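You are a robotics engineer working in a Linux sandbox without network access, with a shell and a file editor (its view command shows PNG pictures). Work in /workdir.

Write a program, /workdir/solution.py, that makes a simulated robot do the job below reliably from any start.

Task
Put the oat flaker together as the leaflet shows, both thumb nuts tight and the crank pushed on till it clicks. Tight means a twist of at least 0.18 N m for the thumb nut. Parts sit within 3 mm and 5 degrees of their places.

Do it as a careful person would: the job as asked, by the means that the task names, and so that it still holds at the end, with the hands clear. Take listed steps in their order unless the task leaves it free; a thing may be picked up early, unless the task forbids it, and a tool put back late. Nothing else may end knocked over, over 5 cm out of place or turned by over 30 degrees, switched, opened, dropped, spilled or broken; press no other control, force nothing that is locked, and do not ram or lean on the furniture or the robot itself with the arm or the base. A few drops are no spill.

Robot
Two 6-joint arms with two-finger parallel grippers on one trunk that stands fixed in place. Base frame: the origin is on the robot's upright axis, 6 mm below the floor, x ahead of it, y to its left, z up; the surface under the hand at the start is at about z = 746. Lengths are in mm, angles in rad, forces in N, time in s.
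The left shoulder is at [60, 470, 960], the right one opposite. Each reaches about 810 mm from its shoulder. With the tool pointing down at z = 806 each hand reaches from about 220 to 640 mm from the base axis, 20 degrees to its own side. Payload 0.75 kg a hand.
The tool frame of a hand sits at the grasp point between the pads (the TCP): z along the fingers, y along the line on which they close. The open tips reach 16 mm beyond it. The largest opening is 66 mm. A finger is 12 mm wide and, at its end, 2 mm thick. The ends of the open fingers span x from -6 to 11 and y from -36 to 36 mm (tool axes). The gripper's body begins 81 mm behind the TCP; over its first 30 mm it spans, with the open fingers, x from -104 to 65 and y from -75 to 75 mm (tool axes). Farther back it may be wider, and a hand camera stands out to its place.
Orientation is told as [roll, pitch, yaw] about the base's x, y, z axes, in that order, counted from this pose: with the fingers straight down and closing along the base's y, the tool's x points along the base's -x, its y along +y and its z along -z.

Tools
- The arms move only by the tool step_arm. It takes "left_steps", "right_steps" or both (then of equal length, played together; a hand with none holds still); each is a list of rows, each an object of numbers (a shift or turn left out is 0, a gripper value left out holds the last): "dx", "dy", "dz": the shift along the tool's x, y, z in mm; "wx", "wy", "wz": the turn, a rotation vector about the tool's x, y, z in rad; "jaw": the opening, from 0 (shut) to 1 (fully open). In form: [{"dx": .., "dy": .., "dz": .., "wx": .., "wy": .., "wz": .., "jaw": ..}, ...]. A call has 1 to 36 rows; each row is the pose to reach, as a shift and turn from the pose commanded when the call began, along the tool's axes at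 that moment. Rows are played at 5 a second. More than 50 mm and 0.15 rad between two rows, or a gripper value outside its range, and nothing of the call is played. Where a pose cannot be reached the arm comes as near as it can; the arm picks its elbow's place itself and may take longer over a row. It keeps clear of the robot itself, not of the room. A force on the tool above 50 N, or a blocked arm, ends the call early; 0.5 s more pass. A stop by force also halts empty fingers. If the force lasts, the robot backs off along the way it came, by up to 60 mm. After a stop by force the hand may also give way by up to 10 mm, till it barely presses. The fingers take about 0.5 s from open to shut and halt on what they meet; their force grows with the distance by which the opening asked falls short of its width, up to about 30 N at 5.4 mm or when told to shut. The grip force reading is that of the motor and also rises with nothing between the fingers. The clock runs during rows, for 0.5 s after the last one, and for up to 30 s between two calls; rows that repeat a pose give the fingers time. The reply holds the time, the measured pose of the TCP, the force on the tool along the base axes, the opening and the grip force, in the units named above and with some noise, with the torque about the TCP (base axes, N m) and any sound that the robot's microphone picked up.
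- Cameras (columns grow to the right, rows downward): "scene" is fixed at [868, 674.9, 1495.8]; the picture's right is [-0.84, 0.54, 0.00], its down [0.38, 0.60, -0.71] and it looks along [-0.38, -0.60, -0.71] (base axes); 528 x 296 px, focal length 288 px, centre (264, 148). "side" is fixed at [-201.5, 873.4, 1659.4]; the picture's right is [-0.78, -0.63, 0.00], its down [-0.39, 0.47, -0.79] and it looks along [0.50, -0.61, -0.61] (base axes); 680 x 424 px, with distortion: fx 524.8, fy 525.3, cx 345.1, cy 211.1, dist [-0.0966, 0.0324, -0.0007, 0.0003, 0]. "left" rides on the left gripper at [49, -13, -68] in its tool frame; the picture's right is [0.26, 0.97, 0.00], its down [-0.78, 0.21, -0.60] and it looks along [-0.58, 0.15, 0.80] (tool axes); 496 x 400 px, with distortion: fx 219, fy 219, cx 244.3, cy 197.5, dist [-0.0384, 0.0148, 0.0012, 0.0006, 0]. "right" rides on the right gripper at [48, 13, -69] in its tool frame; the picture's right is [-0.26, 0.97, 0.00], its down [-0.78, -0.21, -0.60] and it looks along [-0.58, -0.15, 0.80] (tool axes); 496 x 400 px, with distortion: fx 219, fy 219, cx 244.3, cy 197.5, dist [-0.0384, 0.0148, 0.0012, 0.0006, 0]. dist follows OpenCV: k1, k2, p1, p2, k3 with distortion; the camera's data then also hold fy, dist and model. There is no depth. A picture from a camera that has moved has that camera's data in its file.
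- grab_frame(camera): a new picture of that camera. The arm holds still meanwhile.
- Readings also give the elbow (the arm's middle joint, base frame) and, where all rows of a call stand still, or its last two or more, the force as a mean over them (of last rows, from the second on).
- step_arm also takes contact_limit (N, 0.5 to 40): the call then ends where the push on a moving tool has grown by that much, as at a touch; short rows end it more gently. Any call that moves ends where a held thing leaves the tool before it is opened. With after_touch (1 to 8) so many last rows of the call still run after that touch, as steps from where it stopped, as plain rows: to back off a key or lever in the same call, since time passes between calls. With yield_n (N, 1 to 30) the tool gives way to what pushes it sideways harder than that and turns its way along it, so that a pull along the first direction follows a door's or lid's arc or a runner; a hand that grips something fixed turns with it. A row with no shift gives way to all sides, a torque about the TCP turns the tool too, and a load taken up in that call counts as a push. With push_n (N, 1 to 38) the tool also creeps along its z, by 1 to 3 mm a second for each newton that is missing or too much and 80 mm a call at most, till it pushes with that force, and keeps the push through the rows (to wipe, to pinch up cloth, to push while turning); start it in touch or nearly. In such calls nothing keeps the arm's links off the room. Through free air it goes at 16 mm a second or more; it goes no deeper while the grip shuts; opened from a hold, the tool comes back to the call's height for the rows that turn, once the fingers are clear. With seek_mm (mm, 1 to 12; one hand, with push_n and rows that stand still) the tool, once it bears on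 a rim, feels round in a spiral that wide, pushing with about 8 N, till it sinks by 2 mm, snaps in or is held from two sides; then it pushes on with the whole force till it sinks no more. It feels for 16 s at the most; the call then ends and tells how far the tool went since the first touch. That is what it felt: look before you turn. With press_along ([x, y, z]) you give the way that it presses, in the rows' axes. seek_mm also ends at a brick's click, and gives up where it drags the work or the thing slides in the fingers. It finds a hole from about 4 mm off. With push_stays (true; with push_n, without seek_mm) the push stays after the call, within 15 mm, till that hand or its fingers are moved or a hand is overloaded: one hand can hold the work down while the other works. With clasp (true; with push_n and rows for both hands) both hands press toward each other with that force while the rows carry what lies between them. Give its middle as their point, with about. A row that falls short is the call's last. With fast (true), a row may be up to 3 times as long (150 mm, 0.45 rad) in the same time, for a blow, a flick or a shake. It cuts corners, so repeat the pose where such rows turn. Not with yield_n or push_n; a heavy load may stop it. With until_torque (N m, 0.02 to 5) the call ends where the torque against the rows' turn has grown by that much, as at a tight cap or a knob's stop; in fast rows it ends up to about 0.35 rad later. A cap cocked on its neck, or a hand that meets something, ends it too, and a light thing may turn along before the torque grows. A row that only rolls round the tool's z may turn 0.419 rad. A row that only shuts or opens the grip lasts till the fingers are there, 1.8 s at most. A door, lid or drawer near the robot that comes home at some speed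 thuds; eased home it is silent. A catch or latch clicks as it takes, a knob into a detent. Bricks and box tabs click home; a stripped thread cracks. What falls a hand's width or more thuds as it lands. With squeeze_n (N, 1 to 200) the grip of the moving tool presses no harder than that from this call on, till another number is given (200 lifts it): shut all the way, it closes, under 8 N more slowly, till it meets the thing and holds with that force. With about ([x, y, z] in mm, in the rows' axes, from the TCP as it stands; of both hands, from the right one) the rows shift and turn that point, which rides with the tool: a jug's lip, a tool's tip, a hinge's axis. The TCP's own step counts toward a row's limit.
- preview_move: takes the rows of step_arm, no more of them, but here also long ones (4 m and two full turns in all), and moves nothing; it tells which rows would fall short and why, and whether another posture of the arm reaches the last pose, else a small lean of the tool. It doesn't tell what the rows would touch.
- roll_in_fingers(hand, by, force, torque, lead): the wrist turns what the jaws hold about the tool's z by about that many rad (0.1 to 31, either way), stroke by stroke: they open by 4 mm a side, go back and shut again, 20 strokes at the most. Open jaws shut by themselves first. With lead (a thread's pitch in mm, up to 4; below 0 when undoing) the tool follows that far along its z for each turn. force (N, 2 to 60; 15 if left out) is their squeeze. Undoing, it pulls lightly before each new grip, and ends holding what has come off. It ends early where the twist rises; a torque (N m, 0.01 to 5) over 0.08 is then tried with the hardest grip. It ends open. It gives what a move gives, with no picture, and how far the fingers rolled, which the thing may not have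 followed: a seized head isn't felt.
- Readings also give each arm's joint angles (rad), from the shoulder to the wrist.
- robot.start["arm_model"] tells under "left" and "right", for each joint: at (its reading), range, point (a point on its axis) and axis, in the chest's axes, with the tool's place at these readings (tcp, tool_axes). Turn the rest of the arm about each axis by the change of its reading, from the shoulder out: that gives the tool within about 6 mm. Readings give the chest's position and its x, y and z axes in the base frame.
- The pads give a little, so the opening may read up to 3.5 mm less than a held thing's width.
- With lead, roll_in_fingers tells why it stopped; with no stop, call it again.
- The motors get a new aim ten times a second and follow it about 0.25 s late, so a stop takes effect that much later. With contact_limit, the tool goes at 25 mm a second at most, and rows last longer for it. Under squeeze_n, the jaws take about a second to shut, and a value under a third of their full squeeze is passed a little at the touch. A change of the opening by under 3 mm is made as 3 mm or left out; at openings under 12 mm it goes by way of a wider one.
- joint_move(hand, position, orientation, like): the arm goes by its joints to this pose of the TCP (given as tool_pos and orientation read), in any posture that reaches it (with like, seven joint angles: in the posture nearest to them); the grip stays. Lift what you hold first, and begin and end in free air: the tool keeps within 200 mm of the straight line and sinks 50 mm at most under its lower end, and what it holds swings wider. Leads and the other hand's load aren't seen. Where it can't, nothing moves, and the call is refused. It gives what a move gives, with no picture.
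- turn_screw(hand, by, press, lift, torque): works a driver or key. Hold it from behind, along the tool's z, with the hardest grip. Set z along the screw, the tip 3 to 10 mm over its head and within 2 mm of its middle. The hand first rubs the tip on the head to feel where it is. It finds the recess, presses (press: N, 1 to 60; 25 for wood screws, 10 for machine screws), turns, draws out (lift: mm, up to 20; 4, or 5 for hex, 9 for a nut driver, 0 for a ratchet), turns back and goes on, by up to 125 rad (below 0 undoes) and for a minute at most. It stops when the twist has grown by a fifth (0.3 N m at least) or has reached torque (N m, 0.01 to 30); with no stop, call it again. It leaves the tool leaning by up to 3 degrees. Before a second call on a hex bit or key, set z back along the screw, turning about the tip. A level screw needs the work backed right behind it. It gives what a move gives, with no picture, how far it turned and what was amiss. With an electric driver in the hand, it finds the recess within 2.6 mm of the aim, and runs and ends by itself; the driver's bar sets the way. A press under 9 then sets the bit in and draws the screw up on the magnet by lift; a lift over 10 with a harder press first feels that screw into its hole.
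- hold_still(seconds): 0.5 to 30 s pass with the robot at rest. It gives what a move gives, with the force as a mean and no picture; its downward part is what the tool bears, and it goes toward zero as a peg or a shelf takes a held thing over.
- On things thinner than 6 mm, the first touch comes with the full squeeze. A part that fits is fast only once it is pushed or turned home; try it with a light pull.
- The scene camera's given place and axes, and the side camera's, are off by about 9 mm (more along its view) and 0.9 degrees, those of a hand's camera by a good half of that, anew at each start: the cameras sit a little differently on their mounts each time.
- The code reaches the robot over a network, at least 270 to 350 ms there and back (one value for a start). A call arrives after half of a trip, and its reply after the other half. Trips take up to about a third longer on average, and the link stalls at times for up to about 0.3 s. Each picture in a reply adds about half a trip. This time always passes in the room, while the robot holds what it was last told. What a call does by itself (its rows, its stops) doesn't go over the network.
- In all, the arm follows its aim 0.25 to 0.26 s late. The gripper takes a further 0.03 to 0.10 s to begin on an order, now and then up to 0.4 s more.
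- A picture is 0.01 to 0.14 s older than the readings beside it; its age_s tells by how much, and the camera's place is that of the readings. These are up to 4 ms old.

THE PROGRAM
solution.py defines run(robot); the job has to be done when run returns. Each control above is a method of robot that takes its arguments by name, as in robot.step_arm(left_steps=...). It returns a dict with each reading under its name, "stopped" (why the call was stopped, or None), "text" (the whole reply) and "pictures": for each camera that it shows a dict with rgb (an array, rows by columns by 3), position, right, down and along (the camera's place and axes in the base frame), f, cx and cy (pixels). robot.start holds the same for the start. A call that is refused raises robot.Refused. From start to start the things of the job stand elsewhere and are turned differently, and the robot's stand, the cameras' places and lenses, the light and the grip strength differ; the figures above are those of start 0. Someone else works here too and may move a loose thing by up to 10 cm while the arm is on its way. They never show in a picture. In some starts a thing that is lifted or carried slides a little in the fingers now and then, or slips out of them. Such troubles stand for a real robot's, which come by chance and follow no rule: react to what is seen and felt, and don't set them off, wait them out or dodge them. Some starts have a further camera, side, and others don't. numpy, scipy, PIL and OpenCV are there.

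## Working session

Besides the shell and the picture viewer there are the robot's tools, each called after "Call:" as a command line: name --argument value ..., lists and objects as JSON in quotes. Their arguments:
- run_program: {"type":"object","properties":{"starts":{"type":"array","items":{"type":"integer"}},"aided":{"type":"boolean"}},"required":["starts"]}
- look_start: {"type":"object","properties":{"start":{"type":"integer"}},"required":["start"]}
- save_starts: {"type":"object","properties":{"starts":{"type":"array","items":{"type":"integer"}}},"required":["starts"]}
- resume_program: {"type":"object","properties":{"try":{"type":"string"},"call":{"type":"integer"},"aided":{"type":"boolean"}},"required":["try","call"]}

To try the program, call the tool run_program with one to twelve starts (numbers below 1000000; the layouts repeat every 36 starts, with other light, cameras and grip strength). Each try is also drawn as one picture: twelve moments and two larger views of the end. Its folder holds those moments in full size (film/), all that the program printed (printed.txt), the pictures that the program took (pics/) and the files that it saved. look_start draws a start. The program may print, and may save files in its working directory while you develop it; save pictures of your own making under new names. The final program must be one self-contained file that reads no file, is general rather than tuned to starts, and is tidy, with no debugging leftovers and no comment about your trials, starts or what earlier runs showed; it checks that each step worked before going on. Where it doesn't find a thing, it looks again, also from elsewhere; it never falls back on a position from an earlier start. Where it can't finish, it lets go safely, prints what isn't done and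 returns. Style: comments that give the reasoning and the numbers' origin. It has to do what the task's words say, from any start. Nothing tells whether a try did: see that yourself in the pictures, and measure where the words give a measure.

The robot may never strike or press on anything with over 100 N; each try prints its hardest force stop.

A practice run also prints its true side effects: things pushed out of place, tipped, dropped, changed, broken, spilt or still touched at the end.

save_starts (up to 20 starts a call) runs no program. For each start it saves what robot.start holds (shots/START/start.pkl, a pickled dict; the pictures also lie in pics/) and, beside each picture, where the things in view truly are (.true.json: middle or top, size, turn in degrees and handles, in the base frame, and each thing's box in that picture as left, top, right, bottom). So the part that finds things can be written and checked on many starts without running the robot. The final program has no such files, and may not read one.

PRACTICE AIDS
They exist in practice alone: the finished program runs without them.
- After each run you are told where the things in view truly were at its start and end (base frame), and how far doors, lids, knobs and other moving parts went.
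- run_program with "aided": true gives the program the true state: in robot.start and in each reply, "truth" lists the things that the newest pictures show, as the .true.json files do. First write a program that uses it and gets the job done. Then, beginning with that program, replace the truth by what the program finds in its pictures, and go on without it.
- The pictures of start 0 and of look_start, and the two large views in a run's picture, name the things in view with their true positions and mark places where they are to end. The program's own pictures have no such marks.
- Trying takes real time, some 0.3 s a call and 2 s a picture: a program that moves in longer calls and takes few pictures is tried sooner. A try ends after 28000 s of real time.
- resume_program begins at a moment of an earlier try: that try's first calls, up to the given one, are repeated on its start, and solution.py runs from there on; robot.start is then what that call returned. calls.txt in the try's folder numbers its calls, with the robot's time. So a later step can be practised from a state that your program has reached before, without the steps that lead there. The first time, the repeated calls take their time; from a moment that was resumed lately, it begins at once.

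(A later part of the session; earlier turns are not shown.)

```bash
cd /workdir && cat src/a_head.py src/b_shape.py src/c_picture.py
```

```text
"""Puts the oat flaker together.  Lengths are in mm, angles in rad."""
import collections
import contextlib
import itertools
import math

import cv2
import numpy as np
from scipy.spatial import ConvexHull
from scipy.spatial.transform import Rotation

cv2.setNumThreads(1)
X, Y, Z = np.eye(3)
DEG = math.pi / 180
HANDS = ("left", "right")
OTHER = {"left": "right", "right": "left"}
SIDE = {"left": 1, "right": -1}


# ---------------------------------------------------------------- poses

def unit(v):
    return v / (np.linalg.norm(v, axis=-1, keepdims=True) + 1e-12)


def skew(v):
    return np.array([[0, -v[2], v[1]], [v[2], 0, -v[0]], [-v[1], v[0], 0]])


def rot(w):
    """Rotation matrix of a rotation vector."""
    return cv2.Rodrigues(np.asarray(w, float))[0]


def rotvec(R):
    return Rotation.from_matrix(R).as_rotvec()


def wrap(a, period=2 * math.pi):
    return (a + period / 2) % period - period / 2


def pose(p=(0, 0, 0), R=None):
    T = np.eye(4)
    T[:3, 3] = p
    if R is not None:
        T[:3, :3] = R
    return T


def inv(T):
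    return np.linalg.inv(T)


def carry(T, points):
    """Points taken along by a pose; with many poses, one row of points for each."""
    return np.asarray(points, float) @ T[..., :3, :3].swapaxes(-1, -2) + (T[:3, 3] if T.ndim == 2 else T[:, None, :3, 3])


def nudge(T, d):
    """T shifted by d[:3] and turned by d[3:6] about its own origin, both along the outer axes."""
    return pose(T[:3, 3] + d[:3], rot(d[3:6]) @ T[:3, :3])


def gap(A, B):
    """The nudge that takes B to A."""
    return np.r_[A[:3, 3] - B[:3, 3], rotvec(A[:3, :3] @ B[:3, :3].T)]


def lever(r):
    """How a nudge of one point shows at a point r farther on the same rigid thing."""
    A = np.eye(6)
    A[:3, 3:] = -skew(r)
    return A


def both(R):
    """Turns both halves of a nudge."""
    return np.kron(np.eye(2), R)


def shifted(T, v):
    return pose(T[:3, 3] + v, T[:3, :3])


def yaw_of(T):
    return math.atan2(T[1, 0] - T[0, 1], T[0, 0] + T[1, 1])


def level(p, yaw=0.0):
    return pose(p, rot(yaw * Z))


def between(A, B, t):
    return nudge(A, t * gap(B, A))


class Trouble(Exception):
    """A step has not worked; the message says what was seen or felt."""


class Stopped(Trouble):
    """The robot has ended a move early."""


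class NoWay(Trouble):
    """A move was not begun, as there is no room or reach for it."""


# ---------------------------------------------------------------- shapes

class Shape:
    """A thing as its sharp edges (for matching pictures) and convex solids (for hiding and bumping).

    An edge is kept as short pieces: middle, run, the normals of its two faces, and a flag for
    the rim of a hole (1 if it is darker inside, 2 if it may be either).  Barrels are round walls, whose outline depends on the point of view.
    """

    def __init__(self, spacing=1.5):
        self.spacing = spacing
        self.pieces, self.barrels, self.corners = [], [], []

    def line(self, a, b, n1, n2, hole=0):
        a, b = np.asarray(a, float), np.asarray(b, float)
        n = max(1, round(np.linalg.norm(b - a) / self.spacing))
        for i in range(n):
            self.pieces.append(np.r_[a + (b - a) * (i + .5) / n, (b - a) / n, n1, n2, hole])
        return self

    def ring(self, centre, r, axis=Z, hole=0):
        """The rim between a flat face that looks along the axis and a round wall."""
        n = max(12, round(2 * math.pi * r / self.spacing))
        for out in circle(axis, n):
            wall = -out if hole else out
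            self.pieces.append(np.r_[centre + r * out, np.cross(axis, out) * 2 * math.pi * r / n, axis, wall, hole])
        return self

    def solid(self, points):
        self.corners.append(np.array(points, float))
        return self

    def box(self, xs, ys, zs):
        return self.solid(list(itertools.product(xs, ys, zs)))

    def prism(self, outline, u, v, lo, hi):
        """The edges of a counter-clockwise outline in the (u, v) plane, drawn out along u x v."""
        w = np.cross(u, v)
        p = [a * u + b * v for a, b in outline]
        out = [unit(np.cross(b - a, w)) for a, b in zip(p, p[1:] + p[:1])]
        for i, (a, b) in enumerate(zip(p, p[1:] + p[:1])):
            self.line(a + lo * w, b + lo * w, -w, out[i]).line(a + hi * w, b + hi * w, w, out[i])
            if out[i] @ out[i - 1] < .85:
                self.line(a + lo * w, a + hi * w, out[i], out[i - 1])
        return self

    def lathe(self, profile, centre=(0, 0, 0), axis=Z):
        """Round walls through the (radius, height) points, which rise along the axis."""
        ends = [(np.asarray(centre) + h * axis, r) for r, h in profile]
        for (a, ra), (b, rb) in zip(ends, ends[1:]):
            if np.linalg.norm(b - a) > .01:
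                self.barrels.append((a, b, ra, rb))
                self.solid(np.r_[a + ra * circle(axis, 14), b + rb * circle(axis, 14)])
        return self

    def done(self, coarse=5.0):
        """Also lays points along the solids' edges: where two convex solids meet, an edge of one is in the other."""
        self.edges = np.array(self.pieces).reshape(-1, 13)
        hulls = [ConvexHull(c) for c in self.corners]
        planes = [np.unique(h.equations.round(5), axis=0) for h in hulls]
        self.planes = np.concatenate(planes)
        self.starts = np.cumsum([0] + [len(p) for p in planes[:-1]])
        self.hull = np.concatenate(self.corners)
        self.low, self.high = self.hull.min(0), self.hull.max(0)
        self.middle = (self.low + self.high) / 2
        self.radius = np.linalg.norm(self.hull - self.middle, axis=1).max()
        bones = []
        for h in hulls:
            for face, corner in itertools.product(range(len(h.simplices)), range(3)):
                other = h.neighbors[face, corner]
                if other > face and h.equations[face, :3] @ h.equations[other, :3] < .999:
                    a, b = h.points[np.delete(h.simplices[face], corner)]
                    bones.append(np.linspace(a, b, 2 + int(np.linalg.norm(b - a) / coarse)))
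        points = np.random.default_rng(0).uniform(self.low, self.high, (2000, 3))
        self.filling = points[self.distance(points) < -.5][:100]
        bones = np.concatenate([self.hull, self.filling[:20]] + bones)
        self.bones = bones[np.unique(np.round(bones / (.5 * coarse)), axis=0, return_index=True)[1]]
        return self

    def seen_from(self, eye):
        """Middles, runs and weights of the edges that face the eye, and the way to their lighter side if known."""
        e = self.edges
        to_eye = unit(eye - e[:, :3])
        f1, f2 = (e[:, 6:9] * to_eye).sum(1), (e[:, 9:12] * to_eye).sum(1)
        low, high = np.minimum(f1, f2), np.maximum(f1, f2)
        # a fold beside a face seen nearly edge-on melts into the outline next to it
        weight = np.where(low <= 0, 1.0, np.clip((low - .08) * 4, 0, .6))
        weight[e[:, 12] > 0] = 1.5
        keep = np.where(e[:, 12] > 0, f1 > .12, high > 0) & (weight > 0)
        rows = [np.c_[e[:, :6], weight, -e[:, 9:12] * (e[:, 12:] == 1)][keep]]
        for a, b, ra, rb in self.barrels:
            length = np.linalg.norm(b - a)
            axis, slope = (b - a) / length, (rb - ra) / length
            along = (eye - a) @ axis
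            side = eye - a - along * axis
            c = (ra + slope * along) / (np.linalg.norm(side) + 1e-9)
            if abs(c) < .97:
                n = max(1, round(length / self.spacing))
                t = (np.arange(n)[:, None] + .5) / n
                for sign in (1, -1):
                    out = c * unit(side) + sign * math.sqrt(1 - c * c) * np.cross(axis, unit(side))
                    run = b - a + (rb - ra) * out
                    rows.append(np.c_[a + ra * out + t * run, np.tile(np.r_[run / n, 1, 0, 0, 0], (n, 1))])
        e = np.concatenate(rows)
        return e[:, :3], e[:, 3:6], e[:, 6], e[:, 7:]

    def hides(self, eye, points, grow=-.5):
        """Which of the points have a solid between them and the eye."""
        rays = points - eye
        t = np.clip(rays @ (self.middle - eye) / (rays * rays).sum(1), 0, 1)
        near = np.linalg.norm(eye + t[:, None] * rays - self.middle, axis=1) < self.radius + max(grow, 0)
        hidden = np.zeros(len(points), bool)
        if near.any():
            start = self.planes[:, :3] @ eye + self.planes[:, 3] - grow
            rate = rays[near] @ self.planes[:, :3].T
            cross = -start / np.where(rate == 0, 1e-9, rate)
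            enter = np.maximum.reduceat(np.where(rate < 0, cross, 0), self.starts, axis=1)
            leave = np.minimum.reduceat(np.where(rate >= 0, cross, 1), self.starts, axis=1)
            hidden[near] = (np.maximum(enter, 0) < np.minimum(leave, 1)).any(1)
        return hidden

    def distance(self, points):
        """A lower bound of each point's distance from the solids; below zero inside."""
        d = points @ self.planes[:, :3].T + self.planes[:, 3]
        return np.maximum.reduceat(d, self.starts, axis=1).min(1)

    def nearest(self, points, cap):
        """The same for the nearest point of each row of points, up to `cap`."""
        near = ((points > self.low - cap) & (points < self.high + cap)).all(-1)
        d = np.full(near.shape, float(cap))
        if near.any():
            d[near] = np.minimum(self.distance(points[near]), cap)
        return d.min(-1)


def circle(axis, n):
    u = unit(np.cross(axis, X if abs(axis[0]) < .9 else Y))
    a = 2 * math.pi * (np.arange(n)[:, None] + .5) / n
    return np.cos(a) * u + np.sin(a) * np.cross(axis, u)


def oblong(a, b):
    return [(-a, -b), (a, -b), (a, b), (-a, b)]


# ---------------------------------------------------------------- matching shapes to pictures

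class Picture:
    """A camera picture with its lens and its colour gradients."""

    BINS = 8

    def __init__(self, data):
        self.rgb = data["rgb"]
        self.h, self.w = self.rgb.shape[:2]
        self.f = np.array([data["f"], data.get("fy", data["f"])], float)
        self.c = np.array([data["cx"], data["cy"]], float)
        self.dist = np.array(data.get("dist", [0] * 5), float)
        u, _, vt = np.linalg.svd(np.array([data["right"], data["down"], data["along"]], float).T)
        self.told = pose(data["position"], u @ vt)
        # brightness, red against blue and green against both; hue counts more, as shade leaves it alone
        mix = np.array([[1 / 3, 1 / 3, 1 / 3], [.8, 0, -.8], [-.8, 1.6, -.8]], np.float32)
        layers = cv2.GaussianBlur(self.rgb.astype(np.float32), (0, 0), .7) @ mix.T
        layers[..., 1:] = cv2.GaussianBlur(np.ascontiguousarray(layers[..., 1:]), (0, 0), .7)
        # contrast is taken against the brightness nearby, so that a shadowed edge counts as a lit one does
        near = cv2.GaussianBlur(layers[..., 0], (0, 0), 5)[..., None] + 25
        self.gx = cv2.Sobel(layers, cv2.CV_32F, 1, 0) / 8 / near
        self.gy = cv2.Sobel(layers, cv2.CV_32F, 0, 1) / 8 / near
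        self.maps = {}

    def project(self, p):
        x, y = (p[..., i] / np.maximum(p[..., 2], 1) for i in (0, 1))
        r2 = np.minimum(x * x + y * y, 4)
        k1, k2, p1, p2, k3 = self.dist
        s = 1 + r2 * (k1 + r2 * (k2 + r2 * k3))
        return self.c + self.f * np.stack([x * s + 2 * p1 * x * y + p2 * (r2 + 2 * x * x),
                                           y * s + 2 * p2 * x * y + p1 * (r2 + 2 * y * y)], -1)

    def rays(self, uv):
        K = np.array([[self.f[0], 0, self.c[0]], [0, self.f[1], self.c[1]], [0, 0, 1]])
        xy = cv2.undistortPoints(np.array(uv, float).reshape(-1, 1, 2), K, self.dist).reshape(-1, 2)
        return np.c_[xy, np.ones(len(xy))]

    def inside(self, uv, margin=3):
        u, v = uv[..., 0], uv[..., 1]
        return (u > margin) & (v > margin) & (u < self.w - 1 - margin) & (v < self.h - 1 - margin)

    @staticmethod
    def read(layer, uv):
        uv = uv.astype(np.float32)
        return cv2.remap(layer, uv[..., 0], uv[..., 1], cv2.INTER_LINEAR, borderMode=cv2.BORDER_REPLICATE)

    @staticmethod
    def clarity(across, along):
        """0 to 1 from squared gradients; wood grain gives about 0.02 a pixel, a real edge 0.05 and more."""
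        e = np.maximum(across - 2 * along, 0)
        return e / (e + .035 ** 2)

    def nearness(self, reach):
        """For each edge direction: how clear an edge lies within about that many pixels."""
        if reach not in self.maps:
            xx, xy, yy = ((a * b).sum(2) for a, b in ((self.gx, self.gx), (self.gx, self.gy), (self.gy, self.gy)))
            disc = cv2.getStructuringElement(cv2.MORPH_ELLIPSE, (2 * (reach // 2) + 1,) * 2)
            layers = []
            for a in np.arange(self.BINS) * math.pi / self.BINS:
                c, s = math.cos(a), math.sin(a)
                across = c * c * xx + 2 * c * s * xy + s * s * yy
                m = cv2.dilate(self.clarity(across, xx + yy - across), disc)
                # print and other clutter has edges everywhere, and so proves little
                layers.append(cv2.GaussianBlur(m, (0, 0), reach / 2) - .6 * cv2.blur(m, (6 * reach + 9,) * 2))
            self.maps[reach] = np.array(layers, np.float16)
        return self.maps[reach]

    def peaks(self, uv, normal, dark, reach):
        """The three clearest edges across each sample: their offsets in pixels and their clarity."""
        steps = np.arange(-reach - .5, reach + .6, .5)
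        at = uv[:, None] + steps[:, None] * normal[:, None]
        gx, gy = self.read(self.gx, at), self.read(self.gy, at)
        nx, ny = normal[:, :1, None], normal[:, 1:, None]
        g = gx * nx + gy * ny
        e = (g * g).sum(2)
        clear = self.clarity(e, ((gx * ny - gy * nx) ** 2).sum(2))
        clear *= np.where(dark[:, None] * g[..., 0] < 0, .15, 1)
        e = np.sqrt(e)
        a, b, c = e[:, :-2], e[:, 1:-1], e[:, 2:]
        # of two clear edges side by side the stronger one is the better guess
        clear = clear[:, 1:-1] * ((b >= a) & (b > c)) * np.sqrt(b / (e.max(1, keepdims=True) + 1e-9))
        offset = steps[1:-1] + .25 * (a - c) / np.minimum(a - 2 * b + c, -1e-9)
        best = np.argsort(-clear, axis=1)[:, :3]
        return np.take_along_axis(offset, best, 1), np.take_along_axis(clear, best, 1)


class Outline:
    """The edges of a shape that a picture should show, and how they move with its pose and size.

    The seven unknowns are a nudge of the shape in the camera's frame and a change of its size.
    `covers` lists (shape, pose in the camera's frame, size, margin) of what may stand in front.
    """

    def __init__(self, pic, shape, T, size, covers=(), most=260):
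        eye = inv(T)[:3, 3] / size
        p, run, weight, lighter = shape.seen_from(eye)
        q = carry(T, p * size)
        uv = pic.project(q)
        tangent = pic.project(carry(T, (p + run / 2) * size)) - pic.project(carry(T, (p - run / 2) * size))
        weight = weight * np.linalg.norm(tangent, axis=1)
        self.whole = weight.sum()
        keep = np.flatnonzero((q[:, 2] > 15) & pic.inside(uv))
        # pieces are thinned evenly along the edges, to one in about 2.5 pixels at the most
        total = np.cumsum(weight[keep])
        step = max(2.5, weight[keep].sum() / (1.5 * most))
        marks = np.floor(total / step)
        count = np.diff(marks, prepend=0)
        keep, count = keep[count > 0], count[count > 0]
        free = ~shape.hides(eye, p[keep])
        self.whole -= step * count[~free].sum()
        for other, U, other_size, margin in covers:
            back = inv(U)
            free[free] = ~other.hides(back[:3, 3] / other_size, carry(back, q[keep[free]]) / other_size, margin)
        keep = keep[free]
        self.pic, self.size = pic, size
        self.local, self.run, self.lighter = p[keep], run[keep], lighter[keep]
        self.weight = step * count[free]
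        self.length = self.weight.sum()
        if len(keep):
            self.place(T, size)

    def place(self, T, size):
        pic, R = self.pic, T[:3, :3]
        arm = self.local @ R.T * size
        q = arm + T[:3, 3]
        self.uv = pic.project(q)
        D = np.stack([pic.project(q + .1 * a) - self.uv for a in (X, Y, Z)], 2) * 10
        tangent = unit(np.einsum("nij,nj->ni", D, self.run @ R.T))
        self.normal = np.c_[-tangent[:, 1], tangent[:, 0]]
        self.dark = np.sign((np.einsum("nij,nj->ni", D, self.lighter @ R.T) * self.normal).sum(1))
        self.J2 = np.concatenate([D, np.cross(arm[:, None], D), np.einsum("nij,nj->ni", D, arm / size)[..., None]], 2)
        self.J = np.einsum("ni,nij->nj", self.normal, self.J2)

    def guesses(self, root, rng, most):
        """Likely offsets from the prior (in units of its square root), by a random search from coarse to fine."""
        pick = np.linspace(0, len(self.uv) - 1, min(len(self.uv), 110)).astype(int)
        uv, J, w = self.uv[pick], self.J2[pick] @ root, self.weight[pick] / self.weight[pick].sum()
        angle = np.arctan2(self.normal[pick, 1], self.normal[pick, 0])
        bins = np.round(angle / math.pi * Picture.BINS).astype(int) % Picture.BINS
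        # the search runs along the directions in which the prior moves the outline most
        _, swing, axes = np.linalg.svd((J * np.sqrt(w)[:, None, None]).reshape(-1, 7), full_matrices=False)
        J = (J @ axes.T).reshape(-1, 7).astype(np.float32)

        def score(z, reach):
            at = np.rint(uv + (z.astype(np.float32) @ J.T).reshape(len(z), -1, 2)).astype(int)
            value = self.pic.nearness(reach)[bins, np.clip(at[..., 1], 0, self.pic.h - 1),
                                             np.clip(at[..., 0], 0, self.pic.w - 1)]
            return (value * self.pic.inside(at, 1)) @ w - .004 * (z * z).sum(1)

        def leaders(z, value, n, apart):
            order, found = z[np.argsort(-value)], []
            while len(order) and len(found) < n:
                found.append(order[0])
                order = order[np.linalg.norm((order - order[0]) * swing, axis=1) > apart]
            return np.array(found)

        reach = 6 if swing[0] > 7 else 3
        count = int(np.clip(12 * np.prod(np.maximum(2.5 * swing / reach, 1)), 200, 5000))
        z = rng.normal(size=(count, 7)) * np.clip(swing / reach, 0, 1.25)
        z = leaders(z, score(z, reach), 3 * most, reach)
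        for reach, stride in [(6, 4), (6, 3), (3, 2.5), (3, 1.5), (3, 1)][0 if reach == 6 else 2:]:
            trial = z[:, None] + rng.normal(size=(len(z), 50, 7)) * np.minimum(.6 * stride / swing, .5)
            trial[:, 0] = z
            value = score(trial.reshape(-1, 7), reach).reshape(len(z), -1)
            z = trial[np.arange(len(z)), value.argmax(1)]
        return leaders(z, value.max(1), most, 2.5) @ axes


class Match:
    """The pose and size of a shape that best explain a picture's edges, given a prior with covariance P.

    `share` is the part of the expected edge length that was found; `all_round` is the like, but
    low unless edges of all directions were.  `seen` is the part that nothing hides.  `info` and
    `pull` are the picture's own say (inverse covariance and gradient) at the pose found.
    """

    NOISE = 1.6  # px, as if each pixel of edge were that far off: neighbours err together, by about 0.3 px

    def __init__(self, pic, shape, T, size, P, covers=(), tries=4):
        self.share = self.all_round = self.length = self.seen = self.surprise = 0.0
        self.merit, self.T, self.size = -np.inf, T, size
        line = Outline(pic, shape, T, size, covers)
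        if line.length < 25:
            return
        values, vectors = np.linalg.eigh(P)
        root = vectors * np.sqrt(np.maximum(values, 1e-14))
        starts = [np.zeros(7)]
        if np.sqrt(((line.J @ root) ** 2).sum(1).mean()) > 1.5:
            starts += list(line.guesses(root, np.random.default_rng(0), tries))
        for z in starts:
            if np.abs(line.J @ root @ z).max() > 8:
                own = Outline(pic, shape, nudge(T, root @ z), size + root[6] @ z, covers)
            else:
                own = line
            if own.length >= 25:
                z, merit = self.settle(own, T, size, root, z, ((4, 2.0), (3, 1.2), (2, .8)))[:2]
                merit = merit * min(1, own.length / line.length) * min(line.length, 400) / 6 - z @ z / 2
                if merit > self.merit:
                    self.merit, best = merit, z
        if self.merit > -np.inf:
            line = Outline(pic, shape, nudge(T, root @ best), size + root[6] @ best, covers, most=500)
            if line.length >= 25:
                z, self.share, self.info, self.pull = self.settle(line, T, size, root, best, ((2, .9), (2, .7)))
                self.T, self.size, self.surprise = nudge(T, root @ z), size + root[6] @ z, math.sqrt(z @ z)
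                self.line, self.length, self.seen = line, line.length, line.length / max(line.whole, 1)
                found, expected = (np.linalg.det(line.normal.T * w * line.weight @ line.normal) for w in (line.found, 1))
                self.all_round = math.sqrt(max(found, 0) / (expected + 1e-9))

    def settle(self, line, T, size, root, z, rounds):
        """Weighted least squares, in which each sample leans toward the edges near it."""
        for reach, sigma in rounds:
            line.place(nudge(T, root @ z), size + root[6] @ z)
            offset, clear = line.pic.peaks(line.uv, line.normal, line.dark, reach)
            A, start = line.J @ root, z
            for _ in range(4):
                miss = offset - (A @ (z - start))[:, None]
                like = clear * np.exp(-.5 * (miss / sigma) ** 2)
                w = like / (like.sum(1, keepdims=True) + .15) * (line.weight / self.NOISE ** 2)[:, None]
                wsum, wmiss = w.sum(1), (w * miss).sum(1)
                step = np.linalg.solve(A.T * wsum @ A + np.eye(7), A.T @ wmiss - z)
                z = z + step
        line.found = like.max(1)
        line.miss = (w * offset).sum(1) / (wsum + 1e-9)
        line.trust = wsum
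        return z, line.found @ line.weight / line.length, line.J.T * wsum @ line.J, line.J.T @ (wmiss - wsum * (A @ step))
```

```bash
cd /workdir && cat src/d_links.py src/e_parts.py src/f_belief.py
```

```text
# ---------------------------------------------------------------- the arms' geometry

# Link lengths and joint ranges as robot.start["arm_model"] gives them.  The joints are waist,
# shoulder, elbow, forearm roll, wrist pitch and tool roll, all signed as on the right arm.
SHOULDER = {"left": np.array([60., 470, 960]), "right": np.array([60., -470, 960])}
UPPER_ARM, FOREARM, HAND = np.array([59.55, 0, 300]), 300.0, 199.7
LOWEST = np.array([-3.05, -1.81, .04, -3.05, -1.83, -3.05])
HIGHEST = np.array([3.05, 1.22, 3.10, 3.05, 2.19, 3.05])
FINGERS_DOWN = np.diag([-1., 1, -1])
TOOL_IN_WRIST = np.array([[0, 0, 1.], [0, 1, 0], [-1, 0, 0]])
# Where the hand cameras' pictures say they sit in the tool frame.
MOUNT = {"left": pose([48.85, -11.85, -69.35], rot([-.5435, -.418, 1.2634])),
         "right": pose([47.17, 13.45, -69.8], rot([-.4485, -.5817, 1.7585]))}


def chain(hand, q):
    """The tool's pose, and each joint's axis and a point on it."""
    waist = rot(q[0] * Z)
    elbow = SHOULDER[hand] + waist @ rot(q[1] * Y) @ UPPER_ARM
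    fore = waist @ rot((q[1] + q[2] - math.pi / 2) * Y)
    wrist = elbow + FOREARM * fore[:, 0]
    rolled = fore @ rot(q[3] * X)
    last = rolled @ rot(q[4] * Y) @ rot(q[5] * X)
    axes = np.array([Z, waist[:, 1], waist[:, 1], fore[:, 0], rolled[:, 1], last[:, 0]])
    points = np.array([SHOULDER[hand], SHOULDER[hand], elbow, wrist, wrist, wrist])
    return pose(wrist + HAND * last[:, 0], last @ TOOL_IN_WRIST), axes, points


def tool_at(hand, q):
    return chain(hand, q)[0]


def jacobian(hand, q):
    T, axes, points = chain(hand, q)
    return np.r_[np.cross(axes, T[:3, 3] - points).T, axes.T]


def joints_for(hand, T):
    """Joint angles for one pose or many, elbow up and wrist pitched down; NaN where out of reach."""
    T = np.asarray(T)
    w = T[..., :3, 3] - HAND * T[..., :3, 2] - SHOULDER[hand]
    upper, lean = np.linalg.norm(UPPER_ARM), math.atan2(UPPER_ARM[0], UPPER_ARM[2])
    c = ((w * w).sum(-1) - upper ** 2 - FOREARM ** 2) / (2 * upper * FOREARM)
    bend = np.arccos(np.where(np.abs(c) <= 1, c, np.nan))
    waist = np.arctan2(w[..., 1], w[..., 0])
    shoulder = (np.arctan2(np.hypot(w[..., 0], w[..., 1]), w[..., 2]) - lean
                - np.arctan2(FOREARM * np.sin(bend), upper + FOREARM * np.cos(bend)))
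    dip = shoulder + bend + lean - math.pi / 2
    fore = np.stack([np.cos(waist) * np.cos(dip), np.sin(waist) * np.cos(dip), -np.sin(dip)], -1)
    side = np.stack([-np.sin(waist), np.cos(waist), 0 * waist], -1)
    M = np.stack([fore, side, np.cross(fore, side)], -2) @ T[..., :3, :3] @ TOOL_IN_WRIST.T
    return np.stack([waist, shoulder, bend + lean, np.arctan2(M[..., 1, 0], -M[..., 2, 0]),
                     np.arccos(np.clip(M[..., 0, 0], -1, 1)), np.arctan2(M[..., 0, 1], M[..., 0, 2])], -1)


def weight_torques(hand, q, load=0.0):
    """The torque (N m) of the links' weight and a held load (kg) about each joint.

    The masses are rough ones for an arm of this class; only the proportions matter,
    as the give per N m is estimated.
    """
    T, axes, points = chain(hand, q)
    masses = [(.8, (points[1] + points[2]) / 2, 2), (.85, (points[2] + points[3]) / 2, 3),
              (.75, points[3] + 90 * T[:3, 2], 5), (load, T[:3, 3], 5)]
    torque = np.zeros(6)
    for mass, centre, last in masses:
        torque[:last] += (np.cross(centre - points, -.00981 * mass * Z) * axes).sum(1)[:last]
    return torque


def leaning(heading, tilt, roll=0.0):
    """The tool's axes when its fingers point down and, by `tilt`, toward the heading."""
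    return rot(heading * Z) @ rot(-tilt * Y) @ FINGERS_DOWN @ rot(roll * Z)


# ---------------------------------------------------------------- the kit and the hand

# The kit's sizes were measured in close pictures and are given for its largest make; all parts
# share one factor, which is estimated.  Each part's frame is as in the finished flaker: x away
# from the robot, z up, the origin under its middle.
ROD_Y, ROD_TOP = 56.0, 142.9
SADDLE, BLOCK_HIGH, CLAMP_HIGH, PLATE_HIGH = 85.5, 19.6, 16.0, 14.0
SEAT_X, SEAT_FLOOR, SHAFT = 17.5, 9.0, 4.9
SOCKET = np.array([-52., 84, 0])
BASE_HIGH, TRAY, TRAY_FLOOR = 24.0, np.array([163, 138]), 5.0


def mirrored(half):
    return half + [(-u, v) for u, v in half[::-1]]


def base_shape():
    s = Shape(2).prism(oblong(75, 100), X, Y, -17.8, 0).box((-75, 75), (-100, 100), (-BASE_HIGH, 0))
    for y in (ROD_Y, -ROD_Y):
        groove = [np.array([u, v + y, 0]) for u, v in oblong(55.7, 9.77)]
        for a, b in zip(groove, groove[1:] + groove[:1]):
            s.line(a, b, Z, unit(np.cross(Z, b - a)), hole=1)
        s.lathe([(2.8, 0), (2.8, ROD_TOP - 1)], y * Y).ring(y * Y + ROD_TOP * Z, 2.1)
    s.lathe([(10.3, 0), (10.3, 21.7)], SOCKET).ring(SOCKET + 21.7 * Z, 10.3).ring(SOCKET + 21.7 * Z, 7.4, hole=1)
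    return s.ring(0 * Z, 26.4, hole=1)


def side_shape():
    post = [(55.2, 110), (51.6, 115.4), (40.6, 115.4), (37, 110), (37, SADDLE)]
    s = Shape(2).prism(mirrored([(55.2, 0)] + post), X, Z, -9, 9).box((-55.2, 55.2), (-9, 9), (0, SADDLE))
    for sign in (1, -1):
        s.solid([(sign * u, y, v) for u, v in [(55.2, SADDLE)] + post for y in (-9, 9)])
    return s.ring(SADDLE * Z, 3.6, hole=1)


def block_shape():
    h, a, b = BLOCK_HIGH, SEAT_X + 5.4, SEAT_X - 5.4
    half = [(36.6, 0), (36.6, h), (a + 1.3, h), (a, h - 2), (a, SEAT_FLOOR), (b, SEAT_FLOOR), (b, h - 2), (b - 1.3, h)]
    s = Shape(1.2).prism(mirrored(half), X, Z, -9, 9).box((-36.6, 36.6), (-9, 9), (0, SEAT_FLOOR))
    for xs in ((-36.6, -a), (-b, b), (a, 36.6)):
        s.box(xs, (-9, 9), (0, h))
    return s.ring(h * Z, 3.55, hole=1).ring(0 * Z, 3.55, -Z, hole=1)


def slab_shape(a, b, h, holes):
    s = Shape(1.3).prism(oblong(a, b), X, Y, 0, h).box((-a, a), (-b, b), (0, h))
    for y, r, kind in holes:
        s.ring(y * Y + h * Z, r, hole=kind).ring(y * Y, r, -Z, hole=kind)
    return s


def roller_shape(right_end):
    s = Shape().lathe([(17, -43.5), (17, 43.5)], axis=Y).ring(43.5 * Y, 17, Y).ring(-43.5 * Y, 17, -Y)
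    s.lathe([(SHAFT, 43.5), (SHAFT, 67.4)], axis=Y).ring(67.4 * Y, SHAFT, Y)
    return s.lathe([(SHAFT, -right_end), (SHAFT, -43.5)], axis=Y).ring(-right_end * Y, SHAFT, -Y)


def crank_shape():
    """The origin is at the mouth of the hub."""
    s = Shape(1.2).lathe([(10.8, -24), (10.8, 0)], axis=Y).ring(0 * Y, 10.8, Y).ring(-24 * Y, 10.8, -Y)
    s.prism([(-6.8, -79.6), (6.8, -79.6), (6.8, -10), (-6.8, -10)], X, Z, 19.4, 23.8)
    s.box((-6.8, 6.8), (-23.8, -19.4), (-79.6, 0)).ring(0 * Y, 5.3, Y, hole=1)
    return s.lathe([(10.8, -65), (10.8, -25)], -72 * Z, Y).ring(-72 * Z - 65.6 * Y, 9.8, -Y)


def hopper_shape():
    s = Shape(2).lathe([(16, 0), (16, 16), (47.3, 63), (47.3, 86)]).ring(0 * Z, 16, -Z)
    return s.ring(86 * Z, 47.3).ring(86 * Z, 44.6, hole=1)


def lid_shape():
    s = Shape().lathe([(50, 8), (50, 15)]).ring(8 * Z, 50, -Z).ring(15 * Z, 50).lathe([(43, 0), (43, 8)])
    return s.lathe([(8, 15), (8, 26)]).lathe([(12, 26), (12, 37)]).ring(26 * Z, 12, -Z).ring(38 * Z, 11)


def tray_shape(holders):
    a, b = TRAY
    s = Shape(4).prism([(a, 10 - b), (a, b - 10), (a - 10, b), (10 - a, b), (-a, b - 10), (-a, 10 - b),
                        (10 - a, -b), (a - 10, -b)], X, Y, 1, 10).box((-a, a), (-b, b), (0, TRAY_FLOOR))
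    for sign in (1, -1):
        s.box(((a - 6) * sign, a * sign), (-b, b), (0, 11)).box((-a, a), ((b - 6) * sign, b * sign), (0, 11))
    for x, y, r, h in holders:
        s.solid(np.array([x, y, 0]) + np.r_[r * circle(Z, 8), r * circle(Z, 8) + h * Z])
    return s


SHAPES = {kind: shape.done(12 if "tray" in kind else 5) for kind, shape in {
    "base": base_shape(), "side": side_shape(), "block": block_shape(), "crank": crank_shape(),
    "clamp": slab_shape(36.5, 9, CLAMP_HIGH, [(0, 3.57, 1)]), "hopper": hopper_shape(), "lid": lid_shape(),
    "plate": slab_shape(26.9, 74.9, PLATE_HIGH, [(0, 16.85, 2), (ROD_Y, 3.8, 1), (-ROD_Y, 3.8, 1)]),
    "long roller": roller_shape(91.4), "short roller": roller_shape(67.4),
    "nut": Shape(1).lathe([(7.8, 0), (7.8, 5)]).lathe([(12.5, 5), (12.5, 18)]).ring(5 * Z, 12.5, -Z)
    .ring(18 * Z, 12.5).ring(18 * Z, 3.05, hole=1),
    "cup": Shape().lathe([(24, 0), (27.9, 52)]).ring(0 * Z, 24, -Z).ring(52 * Z, 27.9).ring(52 * Z, 24.8, hole=2),
    "brush": Shape().lathe([(6.6, 0), (6.6, 22), (7.8, 45), (7, 78), (7, 90), (9.4, 115)]).ring(115 * Z, 9.4),
    "left tray": tray_shape([(-27, 22, 11, 27), (93.5, 40.5, 3, 36), (93.5, 100, 3, 36)]),
    "right tray": tray_shape([(95, 72, 21, 20)] + [(x, y, 10, 24) for x in (-120, -46) for y in (-9, 99)]),
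}.items()}

# kg, from the volumes and materials
MASS = {"side": .12, "block": .03, "clamp": .03, "plate": .07, "nut": .05, "cup": .06, "brush": .015,
        "long roller": .3, "short roller": .3, "crank": .1, "hopper": .15, "lid": .07}


# The turns after which a part is as before: an axis, and into how many equal steps (0: any turn).
SYMMETRY = {"side": (Z, 2), "block": (Z, 2), "clamp": (Z, 2), "plate": (Z, 2), "nut": (Z, 0), "cup": (Z, 0),
            "brush": (Z, 0), "hopper": (Z, 0), "lid": (Z, 0), "long roller": (Y, 0), "short roller": (Y, 0),
            "crank": (Z, 1)}


def turned(T, axis, steps):
    return T @ np.array([pose(R=rot(a * axis)) for a in np.linspace(0, 2 * math.pi, steps or 24, endpoint=False)])


# How a part lies when laid out (the crank flat, nuts also aslant on a tray's rim), and how
# else it may after a fall: turns from upright, in degrees.
LAID_OUT = {"crank": [-90 * Y], "nut": [0 * X, 35 * X]}
FALLEN = {"side": [90 * X, 90 * Y], "block": [90 * X, 180 * X], "clamp": [90 * X], "nut": [90 * X, 180 * X],
          "cup": [86 * X, 180 * X], "brush": [89 * X], "hopper": [57 * X, 90 * X, 180 * X],
          "lid": [149 * X, 180 * X], "crank": [90 * Y]}


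def rests(kind, size, fallen=False):
    """The ways in which a part can lie: its pose over a spot, and the yaws that differ."""
    shape, (axis, steps), found = SHAPES[kind], SYMMETRY[kind], []
    for turn in LAID_OUT.get(kind, [0 * X]) + FALLEN.get(kind, []) * fallen:
        R = rot(turn * DEG)
        foot = np.r_[(R @ shape.middle)[:2], (shape.hull @ R[2]).min()]
        step = min(30 * DEG, 9 / shape.radius)
        period = 2 * math.pi if abs(R[2] @ axis) < .99 else 2 * math.pi / steps if steps else step
        found.append((pose(-foot * size, R), np.arange(0, period, step)))
    return found


def finger_pose(sign, opening):
    return pose(sign * opening / 2 * Y, np.diag([1., sign, 1]))


# A finger in the tool frame, y counted from the inside of its tip.  The fingers part by 5
# degrees from the tips back.  The three edges are those that the hand's camera always sees.
TIP_FAR, TIP_NEAR, TIP_BACK = np.array([-1.6, 0, 16.3]), np.array([8.1, 0, 16.3]), np.array([8.1, 2.1, 16.3])
INNER_END, OUTER_END = np.array([-22.1, 5.6, -40.6]), np.array([14.6, 15.8, -15.6])
FINGER = (Shape().solid([TIP_FAR, TIP_NEAR, TIP_BACK, TIP_FAR + 2.1 * Y, OUTER_END, (-13, 15.8, -15.6), INNER_END,
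                         (19, 5.2, -36), (19, 25, -36), (-22, 27, -40.6)])
          .solid([(x, y, z) for y in (6, 28) for x, z in [(-22, -40), (19, -35), (27, -41), (31, -49), (29, -56),
                                                          (21, -80), (-21, -80), (-25, -54)]]).done())
# the rail, the motor and wrist, the housing on the far side and the camera
PALM = (Shape().box((-22, 22), (-76, 76), (-107, -79)).box((-35, 35), (-34, 34), (-230, -107))
        .box((-120, -35), (-23, 23), (-146, -98)).box((20, 65), (-24, 24), (-95, -71)).done(10))
# The robot's own deck, which overhangs the table when the robot stands close.
DECK = Shape().box((-200, 185), (-610, 610), (785, 835)).done(500)


def open_fingers():
    s = Shape(1).box((0, 1), (0, 1), (-200, -199))
    for sign in (1, -1):
        for a, b in ((TIP_FAR, INNER_END), (TIP_BACK, OUTER_END), (TIP_FAR, TIP_NEAR)):
            s.line(*carry(finger_pose(sign, 66), [a, b]), -Z, Z)
    return s.done()


# ---------------------------------------------------------------- what the robot knows

class Body:
    """A thing in the room.  T is its pose in the base frame or, while held, in that hand's tool frame."""

    def __init__(self, kind, T):
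        self.kind, self.T, self.hand, self.fitted = kind, T, None, False
        self.shape = SHAPES[kind]


class Belief:
    """A Kalman filter over the arms' errors, the kit's size and the poses of all things.

    The readings are off by up to 30 mm at the fingers, but nearly all of that is a fixed zero
    error of each joint, plus its give under load and the camera's seat on the hand.  What is
    left ("play") is about 1.5 mrad a joint and changes as the arm travels.
    """

    PLAY = .0015
    # what a match can't tell better, however long its edges: blur and the shape's own error
    FLOOR = np.diag(np.array([.12, .12, .3, .0015, .0015, .001, .002]) ** 2)

    def __init__(self):
        self.slots, self.x, self.P, self.bodies = {}, np.zeros(0), np.zeros((0, 0)), []
        self.q = {hand: np.zeros(6) for hand in HANDS}
        self.jaws = dict.fromkeys(HANDS, 66.0)
        for hand in HANDS:
            self.open(("zero", hand), [.025, .025, .025, .04, .03, .04])
            self.open(("give", hand), [0, .001, .002, .004, .004, 0])
            self.open(("play", hand), [self.PLAY] * 6)
            self.open(("seat", hand), [4, 4, 4, .009, .009, .009])
        self.open("size", [.03])
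        self.x[self.slots["size"]] = .96
        self.first = self.P.copy()

    def open(self, key, spread):
        """Starts an unknown anew, free of all that was known of it."""
        if key not in self.slots:
            n = len(self.x)
            self.slots[key] = slice(n, n + len(spread))
            self.x, self.P = np.pad(self.x, (0, len(spread))), np.pad(self.P, (0, len(spread)))
        s = self.slots[key]
        self.P[s], self.P[:, s] = 0, 0
        self.P[s, s] = np.diag(np.square(spread))

    def add(self, body, spread):
        if body not in self.bodies:
            self.bodies.append(body)
        self.open(body, spread)
        return body

    def loosen(self, key, spread):
        s = self.slots[key]
        self.P[s, s] += np.diag(np.square(spread))

    def jolt(self, bodies, spread):
        """These bodies may have moved as one, by a nudge of the first."""
        A = self.rows(*[(body, lever(body.T[:3, 3] - bodies[0].T[:3, 3]).T) for body in bodies])
        self.P += A.T * np.square(spread) @ A

    def __getitem__(self, key):
        return self.x[self.slots[key]]

    def doubt(self, key):
        return np.sqrt(np.diag(self.P)[self.slots[key]])

    @property
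    def size(self):
        return self["size"][0]

    def held(self, hand):
        return next((body for body in self.bodies if body.hand == hand), None)

    def moved(self, hand, q):
        """Takes new joint readings; the play is forgotten over about half a radian of travel."""
        keep, s = math.exp(-np.linalg.norm(q - self.q[hand]) / .5), self.slots["play", hand]
        self.x[s] *= keep
        self.P[s] *= keep
        self.P[:, s] *= keep
        self.loosen(("play", hand), [self.PLAY * math.sqrt(1 - keep * keep)] * 6)
        self.q[hand] = q

    def torques(self, hand, q):
        return weight_torques(hand, q, MASS[self.held(hand).kind] if self.held(hand) else 0)

    def error(self, hand, q):
        """The true joint angles less the read ones."""
        return self["zero", hand] + self["play", hand] + self["give", hand] * self.torques(hand, q)

    def rows(self, *terms):
        H = np.zeros((len(terms[0][1]), len(self.x)))
        for key, block in terms:
            H[:, self.slots[key]] += block
        return H

    def tool(self, hand):
        return tool_at(hand, self.q[hand] + self.error(hand, self.q[hand]))

    def camera(self, hand):
        return self.tool(hand) @ nudge(MOUNT[hand], self["seat", hand])

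    def where(self, body):
        return self.tool(body.hand) @ body.T if body.hand else body.T

    def tool_rows(self, hand):
        """How the tool's pose changes with the unknowns."""
        q = self.q[hand]
        J = jacobian(hand, q + self.error(hand, q))
        return self.rows((("zero", hand), J), (("play", hand), J), (("give", hand), J * self.torques(hand, q)))

    def riding_rows(self, hand, point, key=None):
        """The same for a point that rides on the tool and has an unknown nudge of its own there."""
        T = self.tool(hand)
        H = lever(point - T[:3, 3]) @ self.tool_rows(hand)
        return H if key is None else H + self.rows((key, both(T[:3, :3])))

    def body_rows(self, body):
        if body.hand:
            return self.riding_rows(body.hand, self.where(body)[:3, 3], body)
        return self.rows((body, np.eye(6)))

    def sight(self, hand, T, rows, sized=True):
        """A pose as that hand's camera has it, and how it and the size change with the unknowns."""
        C = self.camera(hand)
        H = rows - lever(T[:3, 3] - C[:3, 3]) @ self.riding_rows(hand, C[:3, 3], ("seat", hand))
        return inv(C) @ T, np.r_[both(C[:3, :3].T) @ H, self.rows(("size", np.eye(1) * sized))]

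    def learn(self, H, info, pull):
        """Takes in a measurement of H x, given as inverse covariance and gradient at the present mean."""
        PH = self.P @ H.T
        gain = PH @ np.linalg.inv(np.eye(len(H)) + info @ H @ PH)
        self.x += gain @ pull
        self.P -= gain @ info @ PH.T
        self.P = (self.P + self.P.T) / 2
        for body in self.bodies:
            body.T = nudge(body.T, self[body])
            self.x[self.slots[body]] = 0

    def accept(self, match, M, H, size):
        """Takes in a match of something that was expected at M with that size."""
        damp = np.linalg.inv(np.eye(7) + match.info @ self.FLOOR)
        miss = np.r_[gap(match.T, M), match.size - size]
        self.learn(H, damp @ match.info, damp @ (match.info @ miss + match.pull))

    def hand_over(self, body, hand, spread):
        """Lets a body ride on that hand, or with None stand in the room, with some new doubt."""
        T, H = self.where(body), self.body_rows(body)
        if hand:
            tool = self.tool(hand)
            T, H = inv(tool) @ T, both(tool[:3, :3].T) @ (H - self.riding_rows(hand, T[:3, 3]))
        F = np.eye(len(self.x))
        F[self.slots[body]] = H
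        body.T, body.hand, self.P = T, hand, F @ self.P @ F.T
        self.loosen(body, spread)

    def covers(self, hand, but=()):
        """All that may hide something from that hand's camera, in the camera's frame."""
        back = inv(self.camera(hand))
        found = [(b.shape, back @ self.where(b), self.size, 1.0) for b in self.bodies if b not in but]
        found.append((DECK, back, 1, 4))
        for other in HANDS:
            T = back @ self.tool(other)
            found += [(FINGER, T @ finger_pose(sign, self.jaws[other]), 1, .6 if other == hand else 2.5)
                      for sign in (1, -1)]
            if other != hand:
                found.append((PALM, T, 1, 4))
        return found

    def match(self, hand, pic, body, extra=None, tries=4):
        """Looks for a body near where it is expected; `extra` is further doubt about its pose."""
        M, H = self.sight(hand, self.where(body), self.body_rows(body))
        P = H @ self.P @ H.T + self.FLOOR
        if extra is not None:
            R = both(self.camera(hand)[:3, :3].T)
            P[:6, :6] += R @ np.diag(np.square(extra)) @ R.T
        return Match(pic, body.shape, M, self.size, P, self.covers(hand, [body]), tries)

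    def take(self, hand, body, match):
        self.accept(match, *self.sight(hand, self.where(body), self.body_rows(body)), self.size)
```

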